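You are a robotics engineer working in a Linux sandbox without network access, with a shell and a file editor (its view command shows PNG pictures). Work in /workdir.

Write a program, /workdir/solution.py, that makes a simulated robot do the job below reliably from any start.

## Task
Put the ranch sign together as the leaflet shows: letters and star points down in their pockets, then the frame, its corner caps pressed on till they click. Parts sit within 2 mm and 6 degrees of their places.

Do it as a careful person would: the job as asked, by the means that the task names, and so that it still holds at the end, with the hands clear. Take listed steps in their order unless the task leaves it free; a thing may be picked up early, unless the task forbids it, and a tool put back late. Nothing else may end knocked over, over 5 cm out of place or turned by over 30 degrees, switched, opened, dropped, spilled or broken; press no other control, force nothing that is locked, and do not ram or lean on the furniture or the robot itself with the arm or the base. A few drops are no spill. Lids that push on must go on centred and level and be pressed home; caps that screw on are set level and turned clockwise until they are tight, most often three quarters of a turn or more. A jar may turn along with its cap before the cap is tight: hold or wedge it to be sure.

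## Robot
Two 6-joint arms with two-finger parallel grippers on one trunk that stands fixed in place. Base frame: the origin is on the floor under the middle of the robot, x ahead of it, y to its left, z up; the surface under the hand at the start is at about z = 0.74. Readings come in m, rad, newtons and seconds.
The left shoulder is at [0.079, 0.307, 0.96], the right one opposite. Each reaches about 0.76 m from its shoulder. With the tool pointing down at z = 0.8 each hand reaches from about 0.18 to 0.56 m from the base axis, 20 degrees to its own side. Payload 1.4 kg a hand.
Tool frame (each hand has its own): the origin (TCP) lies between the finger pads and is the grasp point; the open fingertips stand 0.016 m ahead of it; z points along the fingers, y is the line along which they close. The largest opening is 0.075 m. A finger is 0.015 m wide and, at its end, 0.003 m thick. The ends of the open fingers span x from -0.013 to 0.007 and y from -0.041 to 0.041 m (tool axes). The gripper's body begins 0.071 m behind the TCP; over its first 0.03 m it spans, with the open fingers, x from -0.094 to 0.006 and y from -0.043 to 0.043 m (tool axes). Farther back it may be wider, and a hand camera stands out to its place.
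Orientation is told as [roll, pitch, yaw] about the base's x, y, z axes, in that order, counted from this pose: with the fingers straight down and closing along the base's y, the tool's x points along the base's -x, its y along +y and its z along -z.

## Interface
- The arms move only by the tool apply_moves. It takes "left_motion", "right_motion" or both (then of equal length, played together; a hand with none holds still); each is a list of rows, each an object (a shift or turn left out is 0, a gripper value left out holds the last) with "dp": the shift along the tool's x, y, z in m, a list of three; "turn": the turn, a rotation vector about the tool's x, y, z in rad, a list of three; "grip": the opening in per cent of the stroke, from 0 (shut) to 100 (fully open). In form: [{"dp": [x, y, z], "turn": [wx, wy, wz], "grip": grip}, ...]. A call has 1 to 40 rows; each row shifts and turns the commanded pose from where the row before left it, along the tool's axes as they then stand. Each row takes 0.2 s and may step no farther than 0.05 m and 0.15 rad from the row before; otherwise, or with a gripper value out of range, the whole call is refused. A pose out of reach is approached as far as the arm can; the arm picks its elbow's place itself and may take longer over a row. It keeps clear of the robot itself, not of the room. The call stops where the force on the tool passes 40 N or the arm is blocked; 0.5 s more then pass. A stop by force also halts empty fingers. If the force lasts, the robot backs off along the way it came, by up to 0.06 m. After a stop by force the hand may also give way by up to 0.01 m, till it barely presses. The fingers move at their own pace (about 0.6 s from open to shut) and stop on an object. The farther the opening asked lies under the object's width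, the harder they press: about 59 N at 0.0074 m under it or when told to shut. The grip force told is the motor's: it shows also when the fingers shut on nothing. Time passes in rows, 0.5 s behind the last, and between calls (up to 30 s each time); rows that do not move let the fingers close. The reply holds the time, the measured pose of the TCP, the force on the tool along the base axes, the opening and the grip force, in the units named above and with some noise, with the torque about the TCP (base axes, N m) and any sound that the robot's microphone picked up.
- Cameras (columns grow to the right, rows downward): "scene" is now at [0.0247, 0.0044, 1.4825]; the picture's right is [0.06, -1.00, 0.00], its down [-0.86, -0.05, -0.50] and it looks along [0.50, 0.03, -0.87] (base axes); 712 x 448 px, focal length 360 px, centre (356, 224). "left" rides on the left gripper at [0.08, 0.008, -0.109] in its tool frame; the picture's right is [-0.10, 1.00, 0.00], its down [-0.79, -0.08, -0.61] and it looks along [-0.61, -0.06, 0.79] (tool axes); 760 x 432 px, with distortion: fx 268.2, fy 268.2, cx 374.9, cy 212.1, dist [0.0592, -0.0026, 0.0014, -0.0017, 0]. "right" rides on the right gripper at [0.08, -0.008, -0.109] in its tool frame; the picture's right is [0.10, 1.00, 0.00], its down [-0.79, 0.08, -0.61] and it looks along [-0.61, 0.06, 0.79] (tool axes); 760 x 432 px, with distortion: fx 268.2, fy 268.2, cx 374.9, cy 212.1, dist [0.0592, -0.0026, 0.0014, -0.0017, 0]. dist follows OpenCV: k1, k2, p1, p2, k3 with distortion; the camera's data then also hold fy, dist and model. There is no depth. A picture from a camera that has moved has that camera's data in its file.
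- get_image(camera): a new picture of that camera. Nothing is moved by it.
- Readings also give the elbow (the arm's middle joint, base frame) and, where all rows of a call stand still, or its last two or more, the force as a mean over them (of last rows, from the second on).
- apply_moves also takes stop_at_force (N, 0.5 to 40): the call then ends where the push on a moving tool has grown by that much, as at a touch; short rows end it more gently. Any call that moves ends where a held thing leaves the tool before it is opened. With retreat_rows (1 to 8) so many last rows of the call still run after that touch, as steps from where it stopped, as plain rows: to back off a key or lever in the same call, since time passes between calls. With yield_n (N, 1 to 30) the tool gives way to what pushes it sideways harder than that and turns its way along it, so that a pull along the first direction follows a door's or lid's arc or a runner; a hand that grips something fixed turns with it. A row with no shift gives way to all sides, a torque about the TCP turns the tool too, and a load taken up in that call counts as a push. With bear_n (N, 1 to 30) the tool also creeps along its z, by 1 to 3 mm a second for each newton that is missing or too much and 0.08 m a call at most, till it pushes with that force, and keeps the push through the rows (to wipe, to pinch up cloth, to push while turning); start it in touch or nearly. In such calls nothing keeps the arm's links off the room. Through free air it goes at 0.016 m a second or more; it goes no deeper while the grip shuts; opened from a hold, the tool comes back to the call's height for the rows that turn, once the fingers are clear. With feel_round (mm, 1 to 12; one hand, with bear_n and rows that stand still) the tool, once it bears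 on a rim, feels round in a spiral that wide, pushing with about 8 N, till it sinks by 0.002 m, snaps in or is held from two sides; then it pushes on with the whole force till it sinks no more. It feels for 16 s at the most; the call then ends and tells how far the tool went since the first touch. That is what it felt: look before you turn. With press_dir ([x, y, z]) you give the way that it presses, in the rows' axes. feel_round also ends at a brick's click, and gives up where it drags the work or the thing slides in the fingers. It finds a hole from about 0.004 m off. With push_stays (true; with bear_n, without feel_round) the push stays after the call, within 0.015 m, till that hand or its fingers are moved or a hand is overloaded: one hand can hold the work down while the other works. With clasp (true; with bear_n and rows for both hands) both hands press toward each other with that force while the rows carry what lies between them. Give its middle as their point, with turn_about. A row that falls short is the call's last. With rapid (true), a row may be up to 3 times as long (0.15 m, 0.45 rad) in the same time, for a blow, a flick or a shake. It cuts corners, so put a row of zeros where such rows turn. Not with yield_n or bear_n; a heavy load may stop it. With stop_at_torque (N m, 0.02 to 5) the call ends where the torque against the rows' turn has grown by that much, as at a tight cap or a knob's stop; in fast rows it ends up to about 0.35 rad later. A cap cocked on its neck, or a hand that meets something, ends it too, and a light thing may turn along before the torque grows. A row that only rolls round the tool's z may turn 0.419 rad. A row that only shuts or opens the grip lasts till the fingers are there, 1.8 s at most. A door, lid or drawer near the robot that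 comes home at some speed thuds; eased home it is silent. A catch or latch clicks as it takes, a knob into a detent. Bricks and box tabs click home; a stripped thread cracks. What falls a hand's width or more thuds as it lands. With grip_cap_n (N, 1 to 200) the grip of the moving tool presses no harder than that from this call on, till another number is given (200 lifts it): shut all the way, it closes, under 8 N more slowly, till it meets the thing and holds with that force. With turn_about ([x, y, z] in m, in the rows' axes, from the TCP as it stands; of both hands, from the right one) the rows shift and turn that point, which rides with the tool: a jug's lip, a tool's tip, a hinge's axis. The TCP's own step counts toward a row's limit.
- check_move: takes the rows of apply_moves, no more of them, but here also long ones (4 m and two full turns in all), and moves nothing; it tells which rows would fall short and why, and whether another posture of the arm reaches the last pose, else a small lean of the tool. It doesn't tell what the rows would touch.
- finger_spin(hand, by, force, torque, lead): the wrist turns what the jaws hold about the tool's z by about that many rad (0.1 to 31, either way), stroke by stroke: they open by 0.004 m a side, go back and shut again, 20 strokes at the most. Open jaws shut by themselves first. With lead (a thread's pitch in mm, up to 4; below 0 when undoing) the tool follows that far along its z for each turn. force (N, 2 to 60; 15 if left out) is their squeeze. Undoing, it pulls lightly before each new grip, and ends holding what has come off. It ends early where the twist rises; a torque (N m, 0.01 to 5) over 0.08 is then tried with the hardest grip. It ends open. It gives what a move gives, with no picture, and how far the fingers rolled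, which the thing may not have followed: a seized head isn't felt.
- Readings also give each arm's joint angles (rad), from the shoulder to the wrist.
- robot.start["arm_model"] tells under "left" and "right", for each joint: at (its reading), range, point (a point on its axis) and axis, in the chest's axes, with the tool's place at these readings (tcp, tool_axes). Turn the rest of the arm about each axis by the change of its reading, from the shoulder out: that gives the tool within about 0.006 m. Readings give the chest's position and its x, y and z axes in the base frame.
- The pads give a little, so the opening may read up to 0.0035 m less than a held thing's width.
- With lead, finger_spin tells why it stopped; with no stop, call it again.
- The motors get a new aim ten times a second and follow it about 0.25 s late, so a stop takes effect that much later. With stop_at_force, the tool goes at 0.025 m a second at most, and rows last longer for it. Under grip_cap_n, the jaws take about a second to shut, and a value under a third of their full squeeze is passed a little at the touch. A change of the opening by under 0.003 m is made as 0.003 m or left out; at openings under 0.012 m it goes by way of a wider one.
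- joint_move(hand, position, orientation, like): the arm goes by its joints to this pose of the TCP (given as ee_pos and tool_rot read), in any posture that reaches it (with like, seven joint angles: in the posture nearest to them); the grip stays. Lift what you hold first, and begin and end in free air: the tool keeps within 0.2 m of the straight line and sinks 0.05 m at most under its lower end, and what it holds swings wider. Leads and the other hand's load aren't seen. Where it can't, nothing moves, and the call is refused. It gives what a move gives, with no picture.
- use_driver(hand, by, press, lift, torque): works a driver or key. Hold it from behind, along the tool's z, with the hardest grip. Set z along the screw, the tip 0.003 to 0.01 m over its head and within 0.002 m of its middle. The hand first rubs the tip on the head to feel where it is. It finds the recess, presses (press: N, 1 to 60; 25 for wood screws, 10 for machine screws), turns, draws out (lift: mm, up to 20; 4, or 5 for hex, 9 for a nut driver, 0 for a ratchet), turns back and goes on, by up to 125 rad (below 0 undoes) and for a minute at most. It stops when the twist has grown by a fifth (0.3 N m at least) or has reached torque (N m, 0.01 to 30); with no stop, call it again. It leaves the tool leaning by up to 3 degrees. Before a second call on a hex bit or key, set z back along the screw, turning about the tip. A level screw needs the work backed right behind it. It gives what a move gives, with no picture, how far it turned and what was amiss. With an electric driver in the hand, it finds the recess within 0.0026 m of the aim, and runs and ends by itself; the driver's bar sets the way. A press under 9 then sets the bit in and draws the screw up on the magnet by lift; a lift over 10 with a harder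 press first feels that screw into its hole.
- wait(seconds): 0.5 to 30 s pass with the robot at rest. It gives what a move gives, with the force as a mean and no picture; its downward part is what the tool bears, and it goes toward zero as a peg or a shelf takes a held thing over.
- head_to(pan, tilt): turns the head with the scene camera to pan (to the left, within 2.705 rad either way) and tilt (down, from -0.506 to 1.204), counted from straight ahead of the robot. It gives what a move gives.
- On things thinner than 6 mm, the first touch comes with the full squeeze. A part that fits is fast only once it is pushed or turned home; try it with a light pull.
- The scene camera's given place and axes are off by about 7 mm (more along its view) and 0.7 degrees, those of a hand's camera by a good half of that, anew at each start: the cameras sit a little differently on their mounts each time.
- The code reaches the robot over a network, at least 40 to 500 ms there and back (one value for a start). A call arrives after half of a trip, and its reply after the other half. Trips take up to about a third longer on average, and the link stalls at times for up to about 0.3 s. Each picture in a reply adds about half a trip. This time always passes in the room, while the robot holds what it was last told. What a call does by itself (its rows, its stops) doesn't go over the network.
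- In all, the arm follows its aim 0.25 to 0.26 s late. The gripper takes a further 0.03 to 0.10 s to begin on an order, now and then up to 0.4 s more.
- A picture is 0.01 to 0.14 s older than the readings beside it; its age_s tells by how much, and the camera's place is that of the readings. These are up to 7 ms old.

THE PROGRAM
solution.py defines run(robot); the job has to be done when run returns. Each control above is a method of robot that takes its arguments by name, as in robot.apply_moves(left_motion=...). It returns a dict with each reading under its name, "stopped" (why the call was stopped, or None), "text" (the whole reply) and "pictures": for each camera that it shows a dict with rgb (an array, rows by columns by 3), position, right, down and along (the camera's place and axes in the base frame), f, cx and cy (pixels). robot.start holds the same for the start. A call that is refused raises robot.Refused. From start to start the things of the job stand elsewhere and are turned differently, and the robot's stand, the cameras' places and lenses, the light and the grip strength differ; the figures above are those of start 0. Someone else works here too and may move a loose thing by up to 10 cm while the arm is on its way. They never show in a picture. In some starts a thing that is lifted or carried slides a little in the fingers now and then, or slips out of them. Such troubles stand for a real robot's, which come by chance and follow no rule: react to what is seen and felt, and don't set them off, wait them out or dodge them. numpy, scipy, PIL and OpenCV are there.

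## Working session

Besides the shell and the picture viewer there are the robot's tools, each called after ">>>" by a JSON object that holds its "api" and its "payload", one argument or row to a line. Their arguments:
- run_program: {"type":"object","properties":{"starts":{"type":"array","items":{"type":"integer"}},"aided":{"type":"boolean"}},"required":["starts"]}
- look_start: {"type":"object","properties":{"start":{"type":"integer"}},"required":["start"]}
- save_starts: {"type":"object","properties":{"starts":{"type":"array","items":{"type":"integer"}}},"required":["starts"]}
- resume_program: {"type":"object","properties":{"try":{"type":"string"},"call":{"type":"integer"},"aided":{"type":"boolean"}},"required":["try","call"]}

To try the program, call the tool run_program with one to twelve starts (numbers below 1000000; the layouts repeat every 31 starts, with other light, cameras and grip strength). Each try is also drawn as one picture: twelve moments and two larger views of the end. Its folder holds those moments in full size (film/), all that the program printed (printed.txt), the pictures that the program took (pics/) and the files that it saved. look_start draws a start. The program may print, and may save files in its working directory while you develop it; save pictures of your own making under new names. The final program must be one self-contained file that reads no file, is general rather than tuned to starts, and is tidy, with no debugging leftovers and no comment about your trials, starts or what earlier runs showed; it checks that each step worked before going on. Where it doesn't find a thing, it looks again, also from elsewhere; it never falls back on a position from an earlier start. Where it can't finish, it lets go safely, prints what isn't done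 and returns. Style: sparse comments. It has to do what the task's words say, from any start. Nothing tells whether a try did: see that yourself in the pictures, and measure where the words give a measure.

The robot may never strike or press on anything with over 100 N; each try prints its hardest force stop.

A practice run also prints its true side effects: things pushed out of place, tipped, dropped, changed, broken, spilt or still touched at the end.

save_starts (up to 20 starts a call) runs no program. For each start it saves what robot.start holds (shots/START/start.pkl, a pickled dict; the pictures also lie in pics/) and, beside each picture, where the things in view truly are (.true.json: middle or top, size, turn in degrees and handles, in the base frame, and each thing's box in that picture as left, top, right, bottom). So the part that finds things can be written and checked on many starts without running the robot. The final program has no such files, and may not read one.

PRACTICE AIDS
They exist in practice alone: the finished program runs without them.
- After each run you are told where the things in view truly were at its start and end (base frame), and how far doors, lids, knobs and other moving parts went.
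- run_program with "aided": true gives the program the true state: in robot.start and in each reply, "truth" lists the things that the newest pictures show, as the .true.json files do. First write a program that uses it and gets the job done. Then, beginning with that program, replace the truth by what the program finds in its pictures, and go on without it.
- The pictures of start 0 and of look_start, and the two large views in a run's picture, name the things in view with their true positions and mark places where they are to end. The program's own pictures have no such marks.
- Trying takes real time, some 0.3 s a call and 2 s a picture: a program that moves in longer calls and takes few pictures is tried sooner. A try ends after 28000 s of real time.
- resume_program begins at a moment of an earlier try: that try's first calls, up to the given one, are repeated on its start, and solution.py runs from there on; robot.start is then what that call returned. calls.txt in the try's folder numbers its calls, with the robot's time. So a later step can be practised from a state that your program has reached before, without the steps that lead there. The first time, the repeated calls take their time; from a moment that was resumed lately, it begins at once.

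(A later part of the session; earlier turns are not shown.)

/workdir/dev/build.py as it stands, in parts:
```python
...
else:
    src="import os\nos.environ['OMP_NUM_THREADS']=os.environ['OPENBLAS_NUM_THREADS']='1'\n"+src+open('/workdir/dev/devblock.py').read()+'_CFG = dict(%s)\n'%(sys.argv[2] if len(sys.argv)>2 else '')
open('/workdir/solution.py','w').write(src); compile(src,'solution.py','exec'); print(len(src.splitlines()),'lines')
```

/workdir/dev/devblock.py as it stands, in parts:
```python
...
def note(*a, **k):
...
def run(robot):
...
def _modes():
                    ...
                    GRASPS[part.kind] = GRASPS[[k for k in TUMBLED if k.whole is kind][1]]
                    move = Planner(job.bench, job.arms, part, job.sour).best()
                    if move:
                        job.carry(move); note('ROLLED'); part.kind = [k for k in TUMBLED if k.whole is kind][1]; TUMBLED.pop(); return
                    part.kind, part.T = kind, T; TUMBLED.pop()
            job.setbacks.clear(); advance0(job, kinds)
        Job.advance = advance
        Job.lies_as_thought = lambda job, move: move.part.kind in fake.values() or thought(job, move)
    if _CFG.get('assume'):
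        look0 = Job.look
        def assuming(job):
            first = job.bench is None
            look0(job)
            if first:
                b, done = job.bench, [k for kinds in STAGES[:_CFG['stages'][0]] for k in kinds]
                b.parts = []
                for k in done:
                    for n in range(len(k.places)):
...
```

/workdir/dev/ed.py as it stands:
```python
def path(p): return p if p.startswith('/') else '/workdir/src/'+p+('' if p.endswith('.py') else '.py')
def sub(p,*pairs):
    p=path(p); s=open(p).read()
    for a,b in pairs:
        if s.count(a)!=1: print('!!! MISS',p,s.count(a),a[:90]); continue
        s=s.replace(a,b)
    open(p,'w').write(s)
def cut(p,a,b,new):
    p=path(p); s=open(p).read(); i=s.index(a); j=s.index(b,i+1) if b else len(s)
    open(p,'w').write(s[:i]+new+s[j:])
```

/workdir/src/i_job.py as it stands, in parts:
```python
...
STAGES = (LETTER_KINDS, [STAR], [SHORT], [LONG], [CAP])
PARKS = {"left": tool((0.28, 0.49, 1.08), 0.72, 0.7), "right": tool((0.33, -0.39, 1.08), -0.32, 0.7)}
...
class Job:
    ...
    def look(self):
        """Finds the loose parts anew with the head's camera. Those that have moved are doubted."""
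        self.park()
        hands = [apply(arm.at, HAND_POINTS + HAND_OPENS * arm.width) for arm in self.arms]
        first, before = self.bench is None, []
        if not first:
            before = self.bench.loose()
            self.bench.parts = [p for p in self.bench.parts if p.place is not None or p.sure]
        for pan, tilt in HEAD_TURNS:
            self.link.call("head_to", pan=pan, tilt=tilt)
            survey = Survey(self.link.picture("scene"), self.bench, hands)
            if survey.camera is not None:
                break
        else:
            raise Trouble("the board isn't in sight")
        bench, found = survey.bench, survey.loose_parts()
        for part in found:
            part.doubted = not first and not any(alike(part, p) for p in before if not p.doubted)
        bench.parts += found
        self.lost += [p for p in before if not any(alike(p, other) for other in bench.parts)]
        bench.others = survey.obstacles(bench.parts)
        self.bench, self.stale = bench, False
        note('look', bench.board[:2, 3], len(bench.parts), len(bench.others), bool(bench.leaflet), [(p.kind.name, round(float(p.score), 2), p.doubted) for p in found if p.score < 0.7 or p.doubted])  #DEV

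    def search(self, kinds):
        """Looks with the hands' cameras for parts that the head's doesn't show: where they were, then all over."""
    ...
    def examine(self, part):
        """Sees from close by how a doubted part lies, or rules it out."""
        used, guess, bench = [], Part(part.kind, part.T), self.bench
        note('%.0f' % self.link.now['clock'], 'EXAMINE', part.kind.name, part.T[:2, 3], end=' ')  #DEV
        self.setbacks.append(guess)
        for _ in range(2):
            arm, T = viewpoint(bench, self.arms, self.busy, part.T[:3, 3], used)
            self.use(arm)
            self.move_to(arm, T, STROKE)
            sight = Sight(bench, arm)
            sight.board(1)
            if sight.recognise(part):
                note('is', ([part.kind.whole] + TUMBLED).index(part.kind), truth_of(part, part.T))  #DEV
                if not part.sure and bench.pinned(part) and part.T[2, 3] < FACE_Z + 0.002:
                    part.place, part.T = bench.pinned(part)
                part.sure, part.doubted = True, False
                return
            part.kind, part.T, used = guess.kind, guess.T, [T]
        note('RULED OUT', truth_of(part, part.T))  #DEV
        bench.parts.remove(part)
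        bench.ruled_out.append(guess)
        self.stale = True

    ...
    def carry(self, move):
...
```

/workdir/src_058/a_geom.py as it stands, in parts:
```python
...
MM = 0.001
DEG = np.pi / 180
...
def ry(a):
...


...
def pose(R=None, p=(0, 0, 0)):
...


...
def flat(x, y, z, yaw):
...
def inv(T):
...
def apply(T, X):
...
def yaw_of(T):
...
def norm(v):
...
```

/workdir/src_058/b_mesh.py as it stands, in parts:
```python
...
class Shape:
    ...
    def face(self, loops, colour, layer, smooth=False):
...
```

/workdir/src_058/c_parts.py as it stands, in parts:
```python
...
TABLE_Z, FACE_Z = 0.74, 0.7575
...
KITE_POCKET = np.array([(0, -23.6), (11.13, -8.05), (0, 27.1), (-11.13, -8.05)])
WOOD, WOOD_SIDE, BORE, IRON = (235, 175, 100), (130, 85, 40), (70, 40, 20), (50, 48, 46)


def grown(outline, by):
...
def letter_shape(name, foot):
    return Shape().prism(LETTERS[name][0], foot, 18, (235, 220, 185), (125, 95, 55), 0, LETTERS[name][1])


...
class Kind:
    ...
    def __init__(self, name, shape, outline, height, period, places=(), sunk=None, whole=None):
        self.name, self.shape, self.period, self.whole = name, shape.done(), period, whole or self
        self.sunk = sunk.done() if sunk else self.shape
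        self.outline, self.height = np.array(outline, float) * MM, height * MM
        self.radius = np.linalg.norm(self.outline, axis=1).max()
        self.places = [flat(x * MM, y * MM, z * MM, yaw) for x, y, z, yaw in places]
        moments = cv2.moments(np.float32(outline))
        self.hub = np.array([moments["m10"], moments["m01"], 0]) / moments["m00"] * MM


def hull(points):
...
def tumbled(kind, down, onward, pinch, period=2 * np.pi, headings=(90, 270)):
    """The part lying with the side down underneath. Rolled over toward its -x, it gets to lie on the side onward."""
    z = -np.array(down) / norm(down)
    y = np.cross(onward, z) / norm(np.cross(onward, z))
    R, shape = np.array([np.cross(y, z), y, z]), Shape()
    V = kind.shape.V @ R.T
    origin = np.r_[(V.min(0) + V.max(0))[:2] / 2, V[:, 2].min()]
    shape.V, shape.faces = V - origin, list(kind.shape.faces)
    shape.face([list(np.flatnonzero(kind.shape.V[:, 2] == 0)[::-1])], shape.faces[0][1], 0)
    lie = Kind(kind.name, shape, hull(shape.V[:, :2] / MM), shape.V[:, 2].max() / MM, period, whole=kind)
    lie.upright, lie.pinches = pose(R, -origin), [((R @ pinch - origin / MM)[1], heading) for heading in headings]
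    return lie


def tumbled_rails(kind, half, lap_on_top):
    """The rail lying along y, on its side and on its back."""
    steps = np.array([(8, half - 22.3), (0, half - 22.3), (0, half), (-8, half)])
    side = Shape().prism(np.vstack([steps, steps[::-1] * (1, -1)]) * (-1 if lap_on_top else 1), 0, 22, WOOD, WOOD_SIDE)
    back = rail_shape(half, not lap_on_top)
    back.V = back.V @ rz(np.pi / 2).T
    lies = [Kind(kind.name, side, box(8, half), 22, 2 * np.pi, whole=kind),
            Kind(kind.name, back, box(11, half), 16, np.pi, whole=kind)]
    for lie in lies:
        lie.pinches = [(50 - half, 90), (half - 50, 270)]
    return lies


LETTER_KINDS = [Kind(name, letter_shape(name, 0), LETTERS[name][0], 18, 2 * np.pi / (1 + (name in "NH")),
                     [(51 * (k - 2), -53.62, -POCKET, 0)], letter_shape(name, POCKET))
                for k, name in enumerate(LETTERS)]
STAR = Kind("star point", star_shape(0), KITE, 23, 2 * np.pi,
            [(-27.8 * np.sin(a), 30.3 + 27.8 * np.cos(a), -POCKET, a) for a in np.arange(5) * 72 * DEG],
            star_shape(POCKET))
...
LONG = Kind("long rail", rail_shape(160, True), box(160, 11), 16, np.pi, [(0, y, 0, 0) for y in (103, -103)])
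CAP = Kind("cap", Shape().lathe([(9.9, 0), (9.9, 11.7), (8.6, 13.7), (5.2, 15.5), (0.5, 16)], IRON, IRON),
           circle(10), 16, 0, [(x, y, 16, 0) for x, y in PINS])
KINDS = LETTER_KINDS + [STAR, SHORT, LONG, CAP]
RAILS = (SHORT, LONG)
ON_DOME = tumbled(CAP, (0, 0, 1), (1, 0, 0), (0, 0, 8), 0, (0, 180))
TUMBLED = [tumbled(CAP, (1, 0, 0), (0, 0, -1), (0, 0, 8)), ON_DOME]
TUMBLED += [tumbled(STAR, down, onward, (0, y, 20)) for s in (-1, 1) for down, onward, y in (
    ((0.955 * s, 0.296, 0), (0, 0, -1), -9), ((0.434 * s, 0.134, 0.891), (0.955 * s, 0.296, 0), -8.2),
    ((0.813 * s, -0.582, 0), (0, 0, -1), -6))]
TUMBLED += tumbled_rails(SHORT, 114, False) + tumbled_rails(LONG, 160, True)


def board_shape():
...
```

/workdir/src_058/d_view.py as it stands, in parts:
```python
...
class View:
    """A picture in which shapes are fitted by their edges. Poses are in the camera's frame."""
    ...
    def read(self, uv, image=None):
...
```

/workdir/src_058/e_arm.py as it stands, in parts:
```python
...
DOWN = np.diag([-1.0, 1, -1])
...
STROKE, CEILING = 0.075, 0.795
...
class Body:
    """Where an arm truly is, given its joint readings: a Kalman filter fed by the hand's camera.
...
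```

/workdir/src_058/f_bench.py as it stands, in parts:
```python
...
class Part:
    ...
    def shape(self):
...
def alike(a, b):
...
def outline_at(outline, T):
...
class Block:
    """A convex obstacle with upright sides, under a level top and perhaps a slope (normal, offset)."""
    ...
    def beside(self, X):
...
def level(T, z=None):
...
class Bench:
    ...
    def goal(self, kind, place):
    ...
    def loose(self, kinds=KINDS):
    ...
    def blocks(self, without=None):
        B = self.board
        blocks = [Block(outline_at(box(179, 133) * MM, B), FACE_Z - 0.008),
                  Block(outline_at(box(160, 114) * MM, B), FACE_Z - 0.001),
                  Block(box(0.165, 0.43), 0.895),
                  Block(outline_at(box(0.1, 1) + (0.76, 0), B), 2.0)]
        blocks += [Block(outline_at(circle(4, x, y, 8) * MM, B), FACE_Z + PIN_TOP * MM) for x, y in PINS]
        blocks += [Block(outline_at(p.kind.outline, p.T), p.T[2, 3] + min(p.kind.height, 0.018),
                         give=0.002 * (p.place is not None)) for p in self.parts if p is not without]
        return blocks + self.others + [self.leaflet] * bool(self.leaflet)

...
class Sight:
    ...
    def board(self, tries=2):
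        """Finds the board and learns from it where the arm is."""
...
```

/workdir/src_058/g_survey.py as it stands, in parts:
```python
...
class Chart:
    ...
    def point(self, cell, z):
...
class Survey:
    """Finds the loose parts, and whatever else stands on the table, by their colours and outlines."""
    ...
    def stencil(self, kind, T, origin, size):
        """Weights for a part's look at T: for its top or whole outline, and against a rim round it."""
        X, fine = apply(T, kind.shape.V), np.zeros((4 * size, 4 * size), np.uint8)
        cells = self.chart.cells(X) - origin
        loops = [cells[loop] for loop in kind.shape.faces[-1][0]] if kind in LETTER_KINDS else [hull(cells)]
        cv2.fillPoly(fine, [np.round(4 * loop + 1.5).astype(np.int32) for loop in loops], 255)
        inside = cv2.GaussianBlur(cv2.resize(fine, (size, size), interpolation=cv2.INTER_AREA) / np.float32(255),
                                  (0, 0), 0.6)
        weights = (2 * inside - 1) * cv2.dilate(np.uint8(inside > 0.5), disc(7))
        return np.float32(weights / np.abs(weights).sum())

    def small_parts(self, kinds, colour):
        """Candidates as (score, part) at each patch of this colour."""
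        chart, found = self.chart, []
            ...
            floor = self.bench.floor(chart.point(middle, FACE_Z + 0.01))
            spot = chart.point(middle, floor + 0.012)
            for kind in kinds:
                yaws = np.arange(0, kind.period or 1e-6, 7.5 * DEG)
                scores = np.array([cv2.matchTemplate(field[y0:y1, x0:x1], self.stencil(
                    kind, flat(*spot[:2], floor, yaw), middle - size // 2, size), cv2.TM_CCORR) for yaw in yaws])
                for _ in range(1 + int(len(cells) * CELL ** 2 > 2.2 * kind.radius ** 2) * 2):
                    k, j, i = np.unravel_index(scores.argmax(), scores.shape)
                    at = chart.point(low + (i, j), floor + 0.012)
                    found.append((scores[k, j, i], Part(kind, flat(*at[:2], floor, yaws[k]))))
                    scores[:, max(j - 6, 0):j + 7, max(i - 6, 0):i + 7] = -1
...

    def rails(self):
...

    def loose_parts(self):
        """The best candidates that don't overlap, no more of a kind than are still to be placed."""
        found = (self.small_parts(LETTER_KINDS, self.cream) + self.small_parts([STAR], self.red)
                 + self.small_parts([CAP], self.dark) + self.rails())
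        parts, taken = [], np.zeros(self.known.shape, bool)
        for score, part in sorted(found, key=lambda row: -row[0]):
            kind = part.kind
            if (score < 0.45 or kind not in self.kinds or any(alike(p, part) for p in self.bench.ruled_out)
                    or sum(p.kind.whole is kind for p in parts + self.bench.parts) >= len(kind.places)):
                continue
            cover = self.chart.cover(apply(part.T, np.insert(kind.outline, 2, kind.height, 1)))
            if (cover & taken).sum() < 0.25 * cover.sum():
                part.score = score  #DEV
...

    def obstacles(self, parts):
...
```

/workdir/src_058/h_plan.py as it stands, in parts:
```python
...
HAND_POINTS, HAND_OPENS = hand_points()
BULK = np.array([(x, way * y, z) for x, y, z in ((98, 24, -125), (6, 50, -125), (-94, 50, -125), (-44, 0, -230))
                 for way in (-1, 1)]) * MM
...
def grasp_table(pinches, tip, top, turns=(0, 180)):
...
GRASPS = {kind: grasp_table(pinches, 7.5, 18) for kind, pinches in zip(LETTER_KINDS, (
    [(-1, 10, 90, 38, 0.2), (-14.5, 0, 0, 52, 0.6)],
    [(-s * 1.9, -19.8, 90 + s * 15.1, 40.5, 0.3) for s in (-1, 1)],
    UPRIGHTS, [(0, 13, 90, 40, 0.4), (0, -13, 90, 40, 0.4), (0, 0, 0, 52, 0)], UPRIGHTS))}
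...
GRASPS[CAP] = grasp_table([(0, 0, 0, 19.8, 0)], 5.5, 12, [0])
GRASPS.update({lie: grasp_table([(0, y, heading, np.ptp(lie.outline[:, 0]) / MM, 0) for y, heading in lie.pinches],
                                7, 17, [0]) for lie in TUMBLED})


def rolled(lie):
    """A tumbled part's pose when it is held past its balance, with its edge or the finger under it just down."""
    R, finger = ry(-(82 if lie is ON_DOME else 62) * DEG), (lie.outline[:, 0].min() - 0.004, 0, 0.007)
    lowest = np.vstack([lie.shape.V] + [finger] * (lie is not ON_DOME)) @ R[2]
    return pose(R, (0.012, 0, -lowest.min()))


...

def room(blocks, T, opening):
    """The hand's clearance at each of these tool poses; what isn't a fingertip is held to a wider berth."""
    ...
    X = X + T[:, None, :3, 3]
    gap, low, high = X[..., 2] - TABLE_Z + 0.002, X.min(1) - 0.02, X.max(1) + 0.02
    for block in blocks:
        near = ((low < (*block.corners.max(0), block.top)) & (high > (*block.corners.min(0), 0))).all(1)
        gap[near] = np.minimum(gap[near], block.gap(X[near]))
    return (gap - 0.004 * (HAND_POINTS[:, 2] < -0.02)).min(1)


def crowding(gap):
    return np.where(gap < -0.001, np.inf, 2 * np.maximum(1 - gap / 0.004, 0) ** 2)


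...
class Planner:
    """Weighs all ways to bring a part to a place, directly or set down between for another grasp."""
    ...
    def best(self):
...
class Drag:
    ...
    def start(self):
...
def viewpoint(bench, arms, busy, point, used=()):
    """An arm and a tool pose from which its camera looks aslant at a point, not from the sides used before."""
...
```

```bash
cd /workdir/dev; cat sm.py; echo ------; cat y5.py | head -60; nproc; ls ../shots | tr '\n' ' '
```

```text
import sys,re,glob
for run in sorted(glob.glob('/workdir/runs/'+sys.argv[1])):
    s=open(run+'/out.txt').read(); print('==',run[14:])
    s=re.sub(r'\[[^\]]*\]|\([-\d. ]+\)','',s)
    s=re.sub(r'#\d+ |\b[bph][01]\.\d\d[/|]?[\d.]* |\bd\d+\.\d |miss |over |end |w-[\d.]+|down |-> |lean |\(via[^)]*\)|HEARD snap|calibrated \w+ \d|TRUTH |tilt 0\b','',s)
    s=re.sub(r'\n\s+(try|LEFT)',r' \1',s); s=re.sub(r'\n\s*(s\d)',r' \1',s); s=re.sub(r'\n\s*\n',' ',s); s=re.sub(r'\n ',' ',s); s=re.sub(' +',' ',s)
    s=re.sub(r's(\d\.\d\d)/\d+ off ',r's\1/',s).replace('star point','st').replace(' rail','').replace('left','L').replace('right','R').replace('to None','relay').replace('try ','t').replace('True','T').replace('False','F')
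    print(s[:int(sys.argv[2]) if len(sys.argv)>2 else 6000])
------
from rp import *
from rp import _c
import re
def state(run,word='short rail'):
    txt=open(f'/workdir/runs/{run}/out.txt').read()
    n=int(re.search(r'^\d+ '+word+r'.*?#(\d+)',txt,re.M|re.S)[1])
    D=data(run); S=sight(run,n); b=S.bench
    k=max(i+1 for i,l in enumerate(D['log'][:n]) if l['name']=='get_image' and l['args']['camera']=='scene')
    keep=b.parts; b.parts=[p for p in keep if p.place is not None]
    sv=Survey(View(pic(run,k)),b,[]); b.parts=keep; b.others=sv.obstacles(keep)
    arms=[]
    for side in PARKS:
        a=FA(); a.side=side; a.sign=1 if side=='left' else -1; a.body=Body(a.sign)
        s=[s for s in D['sights'] if s['side']==side and s['n']<=n]
        if s: a.body.z=s[-1]['z'].copy()
        arms.append(a)
    _c.clear()
    return b,arms
if __name__=='__main__':
    out=[]
    for run in sorted(glob.glob('/workdir/runs/0*/log.pkl')):
        run=run.split('/')[-2]
        if int(run[:3]) in (21,26,27,31):
            try: b,arms=state(run)
            except Exception as e: print(run,'skip',e); continue
            out.append((run,b.board,[((KINDS+TUMBLED).index(p.kind),p.T,p.place) for p in b.parts],[o.__dict__ for o in b.others],b.leaflet and b.leaflet.__dict__,[a.body.z for a in arms]))
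    pickle.dump(out,open('states.pkl','wb')); print(len(out))
2
0 1 10 11 12 13 14 15 16 17 18 19 2 20 21 22 23 24 25 250 252 26 27 28 29 3 30 4 5 6 7 8 9 
```

```bash
cd /workdir; cp -r src src_064; cd dev; cat > e170.py <<'E'
from ed import *
sub('h_plan',
('''BULK = np''','''CASINGS = np.array([((-94, -50, -120), (-52, -40, -68), (66, -24, -130)),
                    ((6, 50, -68), (6, 40, -41), (98, 24, -102))]) * MM
BULK = np'''),
('''    gap, low, high = X[..., 2] - TABLE_Z + 0.002, X.min(1) - 0.02, X.max(1) + 0.02
''','''    gap, low, high = X[..., 2] - TABLE_Z + 0.002, X.min(1) - 0.02, X.max(1) + 0.02
    bulky = np.full(len(T), np.inf)
'''),
('''    return (gap - 0.004 * (HAND_POINTS[:, 2] < -0.02)).min(1)
''','''        if block.top < CEILING:
            peaks = ((np.insert(block.corners, 2, block.top, 1) - T[near, None, :3, 3]) @ T[near, :3, :3])[:, :, None]
            outside = np.maximum(CASINGS[0] - peaks, peaks - CASINGS[1]).max(-1).min((1, 2))
            bulky[near] = np.minimum(bulky[near], outside)
    return np.minimum((gap - 0.004 * (HAND_POINTS[:, 2] < -0.02)).min(1), bulky - 0.004)
'''))
E
PYTHONPATH=. python e170.py
cat > t170.py <<'E'
from common import *
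new_room=room
src=open('/workdir/src_064/h_plan.py').read(); exec(src[src.index('def room('):src.index('def crowding')].replace('def room','def old_room'))
class FA: pass
def arms():
    out=[]
    for side in PARKS:
        a=FA(); a.side=side; a.sign=1 if side=='left' else -1; a.body=Body(a.sign); out.append(a)
    return out
def load(f):
    d=json.load(open(f[:-3]+'json')); d['rgb']=cv2.imread(f)[...,::-1].copy(); return View(d)
fs={}
for f in sorted(glob.glob('/workdir/runs/0[2-6]*/pics/004_scene.png')):
    r=f.split('/')[-3]
    if os.path.exists(f.replace('004','000')): fs[int(r.split('start')[1])%31]=f
k0=int(sys.argv[1])
for lay in sorted(fs)[k0::2]:
    t0=time.time(); sv=Survey(load(fs[lay])); b=sv.bench; b.parts=sv.loose_parts(); b.others=sv.obstacles(b.parts); A=arms()
    out=[]
    for kinds in STAGES:
        for _ in range(14):
            parts=sorted(b.loose(kinds),key=lambda p:(KINDS.index(p.kind),norm((p.T-b.board)[:2,3])))
            if not parts: break
            p=parts[0]; room=new_room; P=Planner(b,A,p,Counter()); m=P.best()
            room=old_room; Q=Planner(b,A,p,Counter()); o=Q.best()
            def d(m,P): return m and (m.arm.side[0],round(m.grasp.lean/DEG),m.place,round(float(P.total),1))
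            if d(m,P)!=d(o,Q):
                g=o and [round(1e3*float(f(Q.blocks,np.array([T]),o.grasp.width+.008)[0]),1) for T in (o.start@o.hold,o.end@o.grasp.T) for f in (old_room,new_room)]
                out.append((p.kind.name,d(o,Q),d(m,P),g))
            if not m: b.parts.remove(p); continue
            p.T,p.place=m.end,m.place
    print(lay,len(b.parts),round(time.time()-t0),out,flush=True)
E
(python t170.py 0 > t170a.txt 2>&1 &) ; (python t170.py 1 > t170b.txt 2>&1 &) ; sleep 45; cat t170a.txt t170b.txt
```

```text
0 16 7 []
2 16 6 []
4 18 8 []
6 16 6 []
8 18 7 []
10 18 8 []
1 18 7 []
3 17 6 []
5 17 7 []
7 16 7 []
9 18 8 []
12 18 6 []
```

```bash
cd /workdir; python - <<'E'
import glob,re,collections
n=0; C=collections.Counter(); nk=collections.Counter()
for f in sorted(glob.glob('runs/0[1-6]*/out.txt')):
    s=open(f).read(); n+=1
    L=re.split(r'\n(?=\d+ (?:[RANCH]|star point|short rail|long rail|cap) (?:left|right))',s)
    for l in L:
        m=re.match(r'\d+ ([RANCH]|star point|short rail|long rail|cap) ',l)
        if not m: continue
        k=m[1] if len(m[1])>1 else 'letter'; nk[k]+=1
        st=re.search(r'STOP ([^\n]{0,70})',l)
        if st and ('left' in st[1] or 'slip' in st[1] or 'lost' in st[1]) and 'force' not in st[1] or 'has left the fingers' in l:
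            C[k]+=1
            if k=='letter': print(f[5:-8],l[:30].split('#')[0],'|',st and st[1],'|',re.findall(r'EXAMINE.*?(r \[.*?\]).*?(is \d+.*|RULED.*)',l)[:2])
print(n,C,nk)
E
cat dev/t170a.txt dev/t170b.txt | tail -20; sed -n 30,42p runs/060_start250/calls.txt
```

```text
027_start53 149 N right lean 20 to 0  | stopped in row 5 (right hand): the held thing left the tool; the comma | [('r [(0.61, 0), (0.61, 0), (0.61, 0), (0.2, 0)]', 'is 0 TRUTH z0.749 tilt 0')]
127 Counter({'cap': 7, 'star point': 7, 'short rail': 4, 'long rail': 2, 'letter': 1}) Counter({'star point': 522, 'cap': 364, 'letter': 289, 'short rail': 228, 'long rail': 210})
0 16 7 []
2 16 6 []
4 18 8 []
6 16 6 []
8 18 7 []
10 18 8 []
13 18 8 []
15 18 6 []
17 17 6 []
19 16 5 []
1 18 7 []
3 17 6 []
5 17 7 []
7 16 7 []
9 18 8 []
12 18 6 []
14 17 7 []
16 18 7 []
18 16 6 []
30 56.1 s apply_moves
31 57.6 s apply_moves
32 57.8 s get_image
33 59.1 s apply_moves
34 61.1 s apply_moves
35 62.5 s apply_moves
36 65.5 s apply_moves
37 69.2 s apply_moves
38 70.4 s head_to
39 70.6 s get_image
40 75.1 s apply_moves
41 75.2 s get_image
42 79.3 s apply_moves
```

```bash
cd /workdir; cat src/b_mesh.py; sed -n 1,226p src/d_view.py; cat dev/t170a.txt dev/t170b.txt | grep -v '\[\]'; cat dev/t170?.txt | wc -l
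```

```text
# ---------------------------------------------------------------- shapes

class Shape:
    """Flat faces in painting order (by layer, then from far to near)."""

    def __init__(self):
        self.V, self.faces = np.zeros((0, 3)), []

    def points(self, P):
        self.V = np.vstack([self.V, P])
        return list(range(len(self.V) - len(P), len(self.V)))

    def face(self, loops, colour, layer, smooth=False):
        self.faces.append((loops, colour, layer, smooth))

    def ring(self, outline, z):
        return self.points(np.c_[outline, np.full(len(outline), z)] * MM)

    def band(self, low, high, colour, layer, smooth=False):
        for k in range(len(low)):
            self.face([[low[k - 1], low[k], high[k], high[k - 1]]], colour, layer, smooth)

    def prism(self, outline, z0, z1, top, side, layer=0, holes=(), hole_z=None, hole_side=None):
        loops = []
        for k, line in enumerate([outline, *holes]):
            line = np.array(line, float)[::-1 if k else 1]
            loops.append(self.ring(line, z1))
            low = self.ring(line, hole_z if k and hole_z is not None else z0)
            self.band(low, loops[-1], hole_side if k and hole_side else side, layer, is_round(line))
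        self.face(loops, top, layer + 1)
        return self

    def lathe(self, profile, colour, top, layer=0, at=(0, 0)):
        rings = [self.ring(circle(r, *at), z) for r, z in profile]
        for low, high in zip(rings, rings[1:]):
            self.band(low, high, colour, layer, True)
        self.face([rings[-1]], top, layer + 1, top == colour)
        return self

    def done(self):
        normals, sides = [], {}
        for f, (loops, *_) in enumerate(self.faces):
            P = self.V[loops[0]]
            n = np.cross(P, np.roll(P, -1, 0)).sum(0)
            normals.append(n / norm(n))
            for loop in loops:
                for a, b in zip(loop, loop[1:] + loop[:1]):
                    sides.setdefault((min(a, b), max(a, b)), []).append(f)
        self.normals = np.array(normals)
        self.centres = np.array([self.V[f[0][0]].mean(0) for f in self.faces])
        self.colours = np.array([f[1] for f in self.faces], float)
        self.layers = np.array([f[2] for f in self.faces])
        self.edges = np.array([(a, b, f[0], f[-1]) for (a, b), f in sides.items()])
        smooth = np.array([f[3] for f in self.faces])
        f, g = self.edges[:, 2:].T
        self.soft = smooth[f] & smooth[g] & (f != g)
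        return self


def circle(r, x=0.0, y=0.0, n=20):
    a = np.arange(n) * 2 * np.pi / n
    return np.c_[x + r * np.cos(a), y + r * np.sin(a)]


def is_round(line):
    return len(line) == 20


def box(x, y):
    return np.array([(-x, -y), (x, -y), (x, y), (-x, y)], float)


# ---------------------------------------------------------------- pictures

FINE = 4
HALF = 3
NEAR = 0.012
VIVID = np.float32(2 * np.eye(3) - 1 / 3)


def clip_near(P):
    out = []
    for a, b in zip(P, np.roll(P, -1, 0)):
        if a[2] >= NEAR:
            out.append(a)
        if (a[2] >= NEAR) != (b[2] >= NEAR):
            out.append(a + (b - a) * (NEAR - a[2]) / (b[2] - a[2]))
    return np.array(out)


class Fit:
    """A fitted pose, with its covariance, the share of its edges that were seen, and their number.

    Its merit, for choosing among fits, also weighs each edge point by how much it alone pins the pose down.
    """

    def __init__(self, T, cov=None, share=0.0, count=0, merit=0.0):
        self.T, self.cov, self.share, self.count, self.merit = T, cov, share, count, merit


class View:
    """A picture in which shapes are fitted by their edges. Poses are in the camera's frame."""

    def __init__(self, pic):
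        self.rgb = np.asarray(pic["rgb"], np.float32)
        self.soft = cv2.GaussianBlur(self.rgb, (0, 0), 0.6) @ VIVID
        self.h, self.w = self.rgb.shape[:2]
        self.f, self.c = pic["f"], np.array([pic["cx"], pic["cy"]])
        self.dist = np.array(pic.get("dist", np.zeros(5)), float)
        self.told = tidy(pose(np.array([pic["right"], pic["down"], pic["along"]]).T, pic["position"]))
        self.even = self.read(np.stack(np.meshgrid(np.arange(self.w), np.arange(self.h)), -1), self.rgb)

    def project(self, X):
        return X[..., :2] / np.maximum(X[..., 2:], 1e-4) * self.f + self.c

    def distort(self, uv):
        x, y = np.moveaxis((uv - self.c) / self.f, -1, 0)
        k1, k2, p1, p2, k3 = self.dist
        r = np.minimum(x * x + y * y, 9)
        g = 1 + r * (k1 + r * (k2 + r * k3))
        return np.stack([x * g + 2 * p1 * x * y + p2 * (r + 2 * x * x),
                         y * g + p1 * (r + 2 * y * y) + 2 * p2 * x * y], -1) * self.f + self.c

    def read(self, uv, image=None):
        raw = self.distort(uv).astype(np.float32)
        return cv2.remap(self.soft if image is None else image, raw, None, cv2.INTER_CUBIC,
                         borderMode=cv2.BORDER_REPLICATE)

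    def inside(self, uv, edge=2):
        raw = self.distort(uv)
        return ((raw >= edge) & (raw <= (self.w - 1 - edge, self.h - 1 - edge))).all(-1)

    def paint(self, items):
        """Face numbers, FINE times finer than the picture; later items cover earlier ones."""
        ids = np.zeros((self.h * FINE, self.w * FINE), np.uint16)
        firsts, colours, first = [], [np.array([[140.0, 135, 128]])], 1
        for shape, T in items:
            X, eye = apply(T, shape.V), inv(T)[:3, 3]
            uv = self.project(X)
            fine = np.round(((uv + 0.5) * FINE - 0.5).clip(-1e5, 1e5) * 16).astype(np.int32)
            away = shape.centres - eye
            front = (away * shape.normals).sum(1) < 0
            for f in np.lexsort((-(away ** 2).sum(1), shape.layers)):
                if not front[f]:
                    continue
                loops = []
                for loop in shape.faces[f][0]:
                    if X[loop, 2].min() >= NEAR:
                        loops.append(fine[loop])
                    elif X[loop, 2].max() > NEAR:
                        cut = self.project(clip_near(X[loop]))
                        loops.append(np.round(((cut + 0.5) * FINE - 0.5) * 16).astype(np.int32))
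                if loops:
                    cv2.fillPoly(ids, loops, int(first + f), cv2.LINE_8, 4)
            firsts.append(first)
            colours.append(shape.colours)
            first += len(shape.faces)
        return ids, firsts + [first], np.vstack(colours)

    def tint(self, ids, colours, uv, trust):
        """The faces' colours as this picture shows them round the points uv."""
        small, near = ids[FINE // 2::FINE, FINE // 2::FINE], np.zeros((self.h, self.w), np.uint8)
        near[uv[:, 1].astype(int).clip(0, self.h - 1), uv[:, 0].astype(int).clip(0, self.w - 1)] = 1
        cross = cv2.getStructuringElement(cv2.MORPH_CROSS, (3, 3))
        pure = (cv2.erode(small, cross) == cv2.dilate(small, cross)) & (cv2.dilate(near, np.ones((15, 15))) > 0)
        k, seen = small[pure], self.even[pure]
        n = np.bincount(k, minlength=len(colours))[:, None]
        total = np.stack([np.bincount(k, seen[:, c], len(colours)) for c in range(3)], 1)
        colours = colours + trust * (total - n * colours) / (n + 12)
        if n[0] > 50:
            colours[0] = np.median(seen[k == 0], 0)
        return colours

    def edge_points(self, shape, T, gap):
        eye = inv(T)[:3, 3]
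        front = ((shape.centres - eye) * shape.normals).sum(1) < 0
        a, b, f, g = shape.edges.T
        live = np.flatnonzero(np.where(shape.soft, front[f] != front[g], front[f] | front[g]))
        A, B = shape.V[a[live]], shape.V[b[live]]
        depth = np.maximum(apply(T, (A + B) / 2)[:, 2], 0.1)
        n = np.maximum(np.linalg.norm(B - A, axis=1) * self.f / depth / gap, 1).astype(int)
        e = np.repeat(np.arange(len(live)), n)
        s = (np.arange(n.sum()) - np.repeat(np.cumsum(n) - n, n) + 0.5) / n[e]
        return live[e], A[e] + (B - A)[e] * s[:, None], (B - A)[e]

    def measure(self, items, moving, reach, gap, trust):
        """Slides the painted profile of each edge point across the picture and scores each shift."""
        ids, firsts, colours = self.paint(items)
        rows = []
        for k in moving:
            shape, T = items[k]
            edge, P, along = self.edge_points(shape, T, gap)
            rows.append(np.c_[apply(T, P), along @ T[:3, :3].T, shape.edges[edge, 2:] + firsts[k]])
        rows = np.vstack(rows)
        rows = rows[(rows[:, 2] > 0.03) & self.inside(self.project(rows[:, :3]), 5)]
        if len(rows) < 6:
            return None
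        X = rows[:, :3]
        uv = self.project(X)
        colours = self.tint(ids, colours, uv, trust) @ VIVID
        t = self.project(X + 0.01 * rows[:, 3:6]) - uv
        t /= np.linalg.norm(t, axis=1, keepdims=True) + 1e-12
        n = t[:, ::-1] * (1, -1)

        def grid(across):
            return (uv[:, None, None] + n[:, None, None] * across[:, None, None]
                    + t[:, None, None] * np.array([-1.0, 0, 1])[:, None])

        across = np.arange(-(HALF + 1) * 4, (HALF + 1) * 4 + 1) / 4
        fine = np.round((grid(across) + 0.5) * FINE - 0.5).astype(int)
        faces = ids[fine[..., 1].clip(0, self.h * FINE - 1), fine[..., 0].clip(0, self.w * FINE - 1)]
        middle = faces[:, np.abs(across) <= 0.5, 1]
        keep = ((middle == rows[:, 6:7]) | (middle == rows[:, 7:8])).any(1)
        model, m = colours[faces].mean(2), len(across) // 2
        model[:, m - 1], model[:, m + 1] = model[:, m - 2], model[:, m + 2]
        model[:, m] = (model[:, m - 2] + model[:, m + 2]) / 2
        model = 4 * gaussian_filter1d(model, 4 * 0.95, axis=1, order=1, mode="nearest")[:, 4:-4:2]
        taper = np.cos(np.linspace(-1.2, 1.2, model.shape[1]))[:, None] ** 2
        power = (model ** 2 * taper).sum((1, 2))
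        keep &= power > 40
        if keep.sum() < 6:
            return None
        X, uv, n, t, model, power = (v[keep] for v in (X, uv, n, t, model, power))
        spots = grid(np.arange(-(reach + HALF) * 2 - 1, (reach + HALF) * 2 + 2) / 2)
        seen = self.read(spots.reshape(len(X), -1, 2)).reshape(len(X), -1, 3, 3).mean(2)
        seen = np.lib.stride_tricks.sliding_window_view(seen[:, 2:] - seen[:, :-2], model.shape[1], axis=1)
        dot = np.einsum("jdck,jkc->jd", seen, (model * taper).astype(np.float32))
        own = np.einsum("jdck,jdck,k->jd", seen, seen, taper[:, 0].astype(np.float32))
        score = dot / np.sqrt(power[:, None] * (own + 0.04 * power[:, None] + 25))
        return X, n, score.clip(0, 1) ** 2, dot / np.sqrt(power[:, None])

    def slopes(self, X, n, frame):
        """How far each edge point moves across its edge as the frame shifts and turns."""
        z = X[:, 2:]
        g = np.c_[n, -(n * X[:, :2]).sum(1, keepdims=True) / z] * self.f / z
        g = g @ frame[:3, :3]
        return np.c_[g, np.cross(apply(inv(frame), X), g)]

    @staticmethod
    def peaks(score, strength, expect, width):
        reach = (score.shape[1] - 1) / 4
        at = np.arange(score.shape[1]) / 2 - reach
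        top = np.zeros(score.shape, bool)
        top[:, 1:-1] = (strength[:, 1:-1] >= strength[:, :-2]) & (strength[:, 1:-1] > strength[:, 2:])
        k = (top * score * np.exp(-0.5 * ((at - expect[:, None]) / width) ** 2)).argmax(1).clip(1, len(at) - 2)
        j = np.arange(len(k))
        a, b, c = strength[j, k - 1], strength[j, k], strength[j, k + 1]
        off = at[k] + (0.25 * (a - c) / np.minimum(a - 2 * b + c, -1e-6)).clip(-0.5, 0.5)
        return off, score[j, k] * top[j, k], b

    def fit(self, items, moving, frame, sigma, reaches=(6, 3, 2), gap=4.0):
        """Moves the items numbered in moving, which ride on frame, onto their edges in the picture."""
        items, total, rng, frame = list(items), np.zeros(6), np.random.default_rng(0), tidy(frame)
        info = np.diag(1 / sigma ** 2) if sigma.ndim == 1 else np.linalg.inv(sigma)
        root, start, result = np.linalg.cholesky(np.linalg.inv(info)), frame, Fit(frame)
        for turn, reach in enumerate(reaches):
            found = self.measure(items, moving, reach, gap * (1 + (reach > 8)), 1 if turn and reach <= 3 else 0.3)
            if found is None:
                return Fit(frame)
            X, n, score, strength = found
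            J, step = self.slopes(X, n, frame), np.zeros(6)
            if reach > 4:
                step = self.search(J, score, reach, root * (1 if turn == 0 else 0.4), rng)
            for width in (2.0, 1.2, 0.8, 0.6):
                off, quality, contrast = self.peaks(score, strength, J @ step, 1.5 * width)
                miss = off - J @ step
                w = quality ** 2 / (0.16 + (4 / np.maximum(contrast, 1)) ** 2) / (1 + (miss / width) ** 2) ** 2 / 2
                H = J.T * w @ J + info
                step = np.linalg.solve(H, J.T * w @ off - info @ total)
            move = frame @ to_pose(step) @ inv(frame)
            frame = tidy(move @ frame)
            total = to_vec(inv(start) @ frame)
            for k in moving:
                items[k] = (items[k][0], move @ items[k][1])
            good = (quality > 0.45) & (np.abs(off - J @ step) < 0.8)
            sway = (J @ np.linalg.inv(J.T @ J + info) * J).sum(1)
            merit = (good.mean() + sway @ good / sway.sum()) / 2 * good.sum() / (good.sum() + 40)
            result = Fit(frame, np.linalg.inv(H), float(good.mean()), int(good.sum()), merit)
        return result

    @staticmethod
    def search(J, score, reach, root, rng):
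        rows, best, size = np.arange(len(J))[:, None], np.zeros((6, 1)), 1.0
        back = np.linalg.inv(root)
        weight = np.sqrt((J @ np.linalg.inv(J.T @ J + back.T @ back) * J).sum(1))
        weight /= weight.sum() + 1e-12
        scale = min(1.0, 0.6 * reach / np.median(np.linalg.norm(J @ root, axis=1)))
        for blur, count in ((reach / 5, 1500), (reach / 8, 600), (reach / 14, 400), (0.6, 300)):
            field = gaussian_filter1d(maximum_filter1d(score ** 2, 1 + 2 * int(blur), 1), 2 * max(blur, 0.6), 1)
            field = np.pad(field, ((0, 0), (1, 1)))
            tries = np.c_[best, best[:, rng.integers(best.shape[1], size=count)]
                          + scale * size * root @ rng.standard_normal((6, count))]
            k = np.round(2 * (J @ tries + reach) + 1).astype(int).clip(0, field.shape[1] - 1)
            value = weight @ field[rows, k] - 0.003 * ((back @ tries) ** 2).sum(0)
            best, size = tries[:, np.argsort(-value)[:8]], size * 0.45
        return best[:, 0]
30
```

```bash
cd /workdir/dev; cat > e171.py <<'E'
from ed import *
sub('c_parts',
('''WOOD, WOOD_SIDE, BORE, IRON = (235, 175, 100), (130, 85, 40), (70, 40, 20), (50, 48, 46)
''','''WOOD, WOOD_SIDE, BORE, IRON = (235, 175, 100), (130, 85, 40), (70, 40, 20), (50, 48, 46)
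CREAM, CREAM_SIDE = (235, 220, 185), (125, 95, 55)
'''),
('''foot, 18, (235, 220, 185), (125, 95, 55), 0,''','''foot, 18, CREAM, CREAM_SIDE, 0,'''),
('''        self.radius = np.linalg.norm(self.outline, axis=1).max()
''','''        self.radius, self.tall = np.linalg.norm(self.outline, axis=1).max(), height > 30
'''),
('''    shape.face([list(np.flatnonzero(kind.shape.V[:, 2] == 0)[::-1])], shape.faces[0][1], 0)
''','''    low = np.flatnonzero(kind.shape.V[:, 2] == 0)
    shape.face([list(run[::-1]) for run in np.split(low, np.flatnonzero(np.diff(low) > 1) + 1)], shape.faces[0][1], 1)
'''),
('''    lie.upright, lie.pinches = pose(R, -origin), [((R @ pinch - origin / MM)[1], heading) for heading in headings]
    return lie
''','''    lie.upright, lie.endwise, (x, y, _) = pose(R, -origin), headings[0] == 0, R @ pinch - origin / MM
    lie.pinches = [(x, 0, heading) if lie.endwise else (0, y, heading) for heading in headings]
    return lie


def tumbled_letters(kind):
    """The letter on each of its broad edges, and face down if that makes it look different."""
    lies = [tumbled(kind, (*down, 0), (0, 0, -1), (*pinch, 9), 2 * np.pi / looks) for down, pinch, looks in {
        "R": (((-1, 0), (13, 9), 1), ((45, 2), (-14.5, 0), 1), ((0, -1), (-3, 21), 1), ((0, 1), (-14.5, -21), 1)),
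        "A": (((0, -1), (0, 20), 2), ((52, 14), (-13.5, -19), 1)),
        "N": (((-1, 0), (14.5, 0), 1), ((0, -1), (-14, 21), 1)),
        "C": (((-1, 0), (14.5, 14), 2), ((1, 0), (-14.5, 0), 2), ((0, -1), (0, 20), 1)),
        "H": (((-1, 0), (14.5, 0), 2), ((0, -1), (14.5, 21), 2))}[kind.name]]
    if kind.name in "RN":
        lies.append(tumbled(kind, (0, 0, 1), (1, 0, 0), (-14.5, 0, 9), kind.period, (0, 180)))
    for lie in lies:
        lie.shape.colours = np.where(lie.shape.normals[:, 2:] > 0.6, CREAM, CREAM_SIDE).astype(float)
    return lies
'''),
('''        lie.pinches = [(50 - half, 90), (half - 50, 270)]
''','''        lie.endwise, lie.pinches = False, [(0, 50 - half, 90), (0, half - 50, 270)]
'''),
('''ON_DOME = tumbled(CAP, (0, 0, 1), (1, 0, 0), (0, 0, 8), 0, (0, 180))
TUMBLED = [tumbled(CAP, (1, 0, 0), (0, 0, -1), (0, 0, 8)), ON_DOME]
''','''TUMBLED = [tumbled(CAP, (1, 0, 0), (0, 0, -1), (0, 0, 8)), tumbled(CAP, (0, 0, 1), (1, 0, 0), (0, 0, 8), 0, (0, 180))]
'''),
('''tumbled_rails(LONG, 160, True)
''','''tumbled_rails(LONG, 160, True)
TUMBLED += [lie for kind in LETTER_KINDS for lie in tumbled_letters(kind)]
'''))
sub('h_plan',
('''GRASPS.update({lie: grasp_table([(0, y, heading, np.ptp(lie.outline[:, 0]) / MM, 0) for y, heading in lie.pinches],
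                                7, 17, [0]) for lie in TUMBLED})
''','''

def lie_grasps(lie):
    tip, width = lie.height / MM - 15 if lie.tall else 7, np.ptp(lie.outline[:, int(lie.endwise)]) / MM
    return grasp_table([(*pinch, width, 0) for pinch in lie.pinches], tip, tip + 10, [0])


GRASPS.update({lie: lie_grasps(lie) for lie in TUMBLED})
'''),
('''    R, finger = ry(-(82 if lie is ON_DOME else 62) * DEG), (lie.outline[:, 0].min() - 0.004, 0, 0.007)
    lowest = np.vstack([lie.shape.V] + [finger] * (lie is not ON_DOME)) @ R[2]
    return pose(R, (0.012, 0, -lowest.min()))
''','''    R, finger = ry(-(82 if lie.endwise else 62) * DEG), (lie.outline[:, 0].min() - 0.004, 0, 0.007)
    lowest = np.vstack([lie.shape.V] + [finger] * (not lie.endwise and not lie.tall)) @ R[2]
    return pose(R, (0.012 + 0.02 * lie.tall, 0, -lowest.min()))
'''),
('''        if block.top < CEILING:
''','''        if block.top < 0.85:
'''))
sub('f_bench',
('''        blocks += [Block(outline_at(p.kind.outline, p.T), p.T[2, 3] + min(p.kind.height, 0.018),
                         give=0.002 * (p.place is not None)) for p in self.parts if p is not without]
''','''        for p in self.parts:
            height = p.kind.height + 0.004 if p.kind.tall else min(p.kind.height, 0.018)
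            if p is not without:
                blocks.append(Block(outline_at(p.kind.outline, p.T), p.T[2, 3] + height, None, 0.002 * (p.place is not None)))
'''))
sub('i_job',
('''                part.sure, part.doubted = True, False
                return
''','''                part.sure, part.doubted = True, False
                bench.others = [other for other in bench.others if other.beside(part.T[:3, 3]) > 0.01]
                return
'''))
sub('/workdir/dev/devblock.py',
('''    if _CFG.get('assume'):
''','''    if _CFG.get('spill'):
        todo = {k: list(v) for k, v in _CFG['spill'].items()}
        advance1, thought1, fakes = Job.advance, Job.lies_as_thought, []
        SIDES = dict(r=((1, 0, 0), (-14.5, 0, 9)), l=((-1, 0, 0), (14.5, 0, 9)), b=((0, -1, 0), (0, 16, 9)), t=((0, 1, 0), (0, -19, 9)))
        def advance(job, kinds):
            for part in job.bench.loose(kinds):
                steps = todo.get(part.kind.name)
                if not steps: continue
                if part.doubted: return job.examine(part)
                kind, T, how = part.kind, part.T, steps.pop(0)
                if how == 'd':
                    if not kind.tall: continue
                    up = kind.upright[:3, :3]
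                    fake = tumbled(kind.whole, -up[2], (0, 0, 1), apply(inv(kind.upright), np.array([*kind.pinches[0][:2], 20]) * MM) / MM)
                    part.T = T @ kind.upright @ inv(fake.upright)
                else:
                    if kind is not kind.whole: continue
                    fake = tumbled(kind, (0, 0, -1), *SIDES[how], 2 * np.pi, (0, 180))
                    part.T = T @ inv(fake.upright)
                part.kind = fake; TUMBLED.append(fake); fakes.append(fake); GRASPS[fake] = lie_grasps(fake)
                move = Planner(job.bench, job.arms, part, job.sour).best()
                if move:
                    job.carry(move); note('SPILLED', how); part.kind = kind.whole; part.T = level(part.T, TABLE_Z); return
                note('CANT SPILL', kind.name, how)
                part.kind, part.T = kind, T
            if _CFG.get('nofix'): raise KeyError('spilt')
            advance1(job, kinds)
        Job.advance = advance
        Job.lies_as_thought = lambda job, move: move.part.kind in fakes or thought1(job, move)
        examine1 = Job.examine
        def examine(job, part):
            keep = list(TUMBLED); TUMBLED[:] = [k for k in keep if k not in fakes]
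            try: examine1(job, part)
            finally: TUMBLED[:] = keep
        Job.examine = examine
    if _CFG.get('assume'):
'''))
E
PYTHONPATH=. python e171.py; grep -n ON_DOME ../src/*.py devblock.py; cat > t171.py <<'E'
exec(open('t170.py').read().split('k0=')[0])
sv=Survey(load('/workdir/runs/060_start252/pics/079_scene.png')); b=sv.bench; b.parts=sv.loose_parts(); b.others=sv.obstacles(b.parts); A=arms()
for p in b.parts:
    if p.kind.name in 'RAN': p.place=0; p.T=b.goal(p.kind,0)
p=[p for p in b.parts if p.kind.name=='C'][0]; print(p.T[:3,3],yaw_of(p.T)/DEG)
for room in (old_room,new_room):
    P=Planner(b,A,p,Counter()); m=P.best(); print(m and (m.arm.side,m.grasp.lean/DEG,m.place,P.total,(m.start@m.hold)[:3,3],new_room(P.blocks,np.array([m.start@m.hold]),.048)))
    a,T=viewpoint(b,A,None,p.T[:3,3]); print(a.side,(T@a.body.lens)[:3,3],new_room(b.blocks(),T[None],.075))
h=[p for p in b.parts if p.kind.name=='H'][0]
for lie in TUMBLED:
    if lie.whole in LETTER_KINDS:
        ok=[]
        t0=time.time()
        for yaw in (0,1.5,3,4.5):
            h.kind,h.T=lie,flat(.4,-.28,TABLE_Z,yaw); m=Planner(b,A,h,Counter()).best(); ok.append(m and round(m.grasp.lean/DEG))
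        print(TUMBLED.index(lie),lie.name,round(lie.height*1e3),np.ptp(lie.outline,axis=0),np.round(lie.pinches[0],1),ok,round(time.time()-t0,1))
E
python t171.py; cat build.py
```

```text
[ 0.1974 -0.0119  0.74  ] -135.00000000000006
('left', -29.999999999999996, None, np.float64(10.519785848418918), array([ 0.1967, -0.0126,  0.7632]), array([-0.]))
left [0.2983 0.2159 0.7919] [0.0128]
('left', -29.999999999999996, None, np.float64(10.519785848418918), array([ 0.1967, -0.0126,  0.7632]), array([-0.]))
left [0.2983 0.2159 0.7919] [0.0128]
12 R 40 [0.018 0.052] [ 0. -9. 90.] [0, 0, 0, 10] 0.6
13 R 40 [0.018  0.0537] [ 0.   0.6 90. ] [0, 0, 0, 10] 0.6
14 R 52 [0.018 0.04 ] [ 0. -3. 90.] [0, 0, 0, 10] 0.6
15 R 52 [0.018 0.04 ] [ 0.  14.5 90. ] [0, 0, 0, 10] 0.6
16 R 18 [0.04  0.052] [14.5  0.   0. ] [-15, -15, 28, -15] 0.5
17 A 52 [0.018 0.042] [ 0.  0. 90.] [0, 0, 0, 0] 0.6
18 A 41 [0.018  0.0575] [  0. -13.  90.] [0, 0, 0, 10] 0.6
19 N 40 [0.018 0.052] [ 0.  0. 90.] [0, 0, 0, 10] 0.6
20 N 52 [0.018 0.04 ] [  0. -14.  90.] [0, 0, 0, 10] 0.5
21 N 18 [0.04  0.052] [14.5  0.   0. ] [28, 28, 28, 28] 0.4
22 C 40 [0.018 0.052] [  0. -14.  90.] [0, 0, 0, 0] 0.6
23 C 40 [0.018 0.052] [ 0.  0. 90.] [0, 0, 0, 0] 0.6
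24 C 52 [0.018 0.04 ] [ 0.  0. 90.] [0, 0, 0, 10] 0.6
25 H 40 [0.018 0.052] [ 0.  0. 90.] [0, 0, 0, 0] 0.6
26 H 52 [0.018 0.04 ] [ 0.  14.5 90. ] [0, 0, 0, 0] 0.6
import glob,sys,re
src=''.join(open(f).read() for f in sorted(glob.glob('/workdir/src/*.py')))
if sys.argv[1]=='final':
    src=''.join(l for l in src.splitlines(True) if not l.rstrip().endswith('#DEV')).replace('dev_stages(STAGES)','STAGES').replace('except Trouble as trouble:  #','except Trouble:  #')
else:
    src="import os\nos.environ['OMP_NUM_THREADS']=os.environ['OPENBLAS_NUM_THREADS']='1'\n"+src+open('/workdir/dev/devblock.py').read()+'_CFG = dict(%s)\n'%(sys.argv[2] if len(sys.argv)>2 else '')
open('/workdir/solution.py','w').write(src); compile(src,'solution.py','exec'); print(len(src.splitlines()),'lines')
```

```bash
cd /workdir/dev; cat > e172.py <<'E'
from ed import *
sub('g_survey',
('''        X, fine = apply(T, kind.shape.V), np.zeros((4 * size, 4 * size), np.uint8)
        cells = self.chart.cells(X) - origin
        loops = [cells[loop] for loop in kind.shape.faces[-1][0]] if kind in LETTER_KINDS else [hull(cells)]
''','''        shape, fine = kind.shape, np.zeros((4 * size, 4 * size), np.uint8)
        cells = self.chart.cells(apply(T, shape.V)) - origin
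        tops = np.flatnonzero((shape.normals[:, 2] > 0.6) & (shape.centres[:, 2] > kind.height - 0.016))
        loops = [hull(cells)] if kind in (STAR, CAP) else [cells[loop] for f in tops for loop in shape.faces[f][0]]
'''),
('''            spot = chart.point(middle, floor + 0.012)
            for kind in kinds:
''','''            for kind in kinds:
                z = floor + (kind.height if kind.tall else 0.012)
                spot = chart.point(middle, z)
'''),
('''                    at = chart.point(low + (i, j), floor + 0.012)
''','''                    at = chart.point(low + (i, j), z)
'''),
('''    def loose_parts(self):
''','''    def letters(self):
        """Candidates for the letters; one that doesn't show well lying face up is sought in its other lies."""
        found = self.small_parts(LETTER_KINDS, self.cream)
        clear = {p.kind for score, p in found if score > 0.7} | {p.kind.whole for p in self.bench.parts}
        lies = [lie for lie in TUMBLED if lie.whole in set(LETTER_KINDS) & set(self.kinds) - clear]
        return found + [(score - 0.1, part) for score, part in (self.small_parts(lies, self.cream) if lies else ())]

    def loose_parts(self):
'''),
('''(self.small_parts(LETTER_KINDS, self.cream) + self.small_parts([STAR], self.red)
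                 + self.small_parts([CAP], self.dark) + self.rails())''','''self.letters() + self.small_parts([STAR], self.red) + self.small_parts([CAP], self.dark) + self.rails()'''),
('''            kind = part.kind
            if (score''','''            kind, part.doubted = part.kind.whole, part.kind in TUMBLED
            if (score'''),
('''np.insert(kind.outline, 2, kind.height, 1)))
            if (cover''','''np.insert(part.kind.outline, 2, part.kind.height, 1)))
            if (cover'''))
sub('i_job',
('''            part.doubted = not first and not any(alike(part, p) for p in before if not p.doubted)''',
'''            part.doubted |= not first and not any(alike(part, p) for p in before if not p.doubted)'''),
('''[(p.kind.name, round(float(p.score), 2), p.doubted)''','''[(p.kind.name, (KINDS + TUMBLED).index(p.kind), round(float(p.score), 2), p.doubted)'''))
E
PYTHONPATH=. python e172.py; cat >> t171.py <<'E'
R=Rotation.from_euler('xyz',[0.033,0.567,-0.714]).as_matrix()@DOWN
T=pose(R,(0.2064,-0.012,0.762)); print(old_room(b.blocks(p),T[None],.048),new_room(b.blocks(p),T[None],.048), b.board[:2,3])
E
python t171.py | tail -1; python build.py dev "stages=[0],until=620,spill={'R':'rd','N':'l','H':'b','A':'b','C':'l'}"
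```

```text
[0.001] [-0.0127] [0.3746 0.0503]
2558 lines
```

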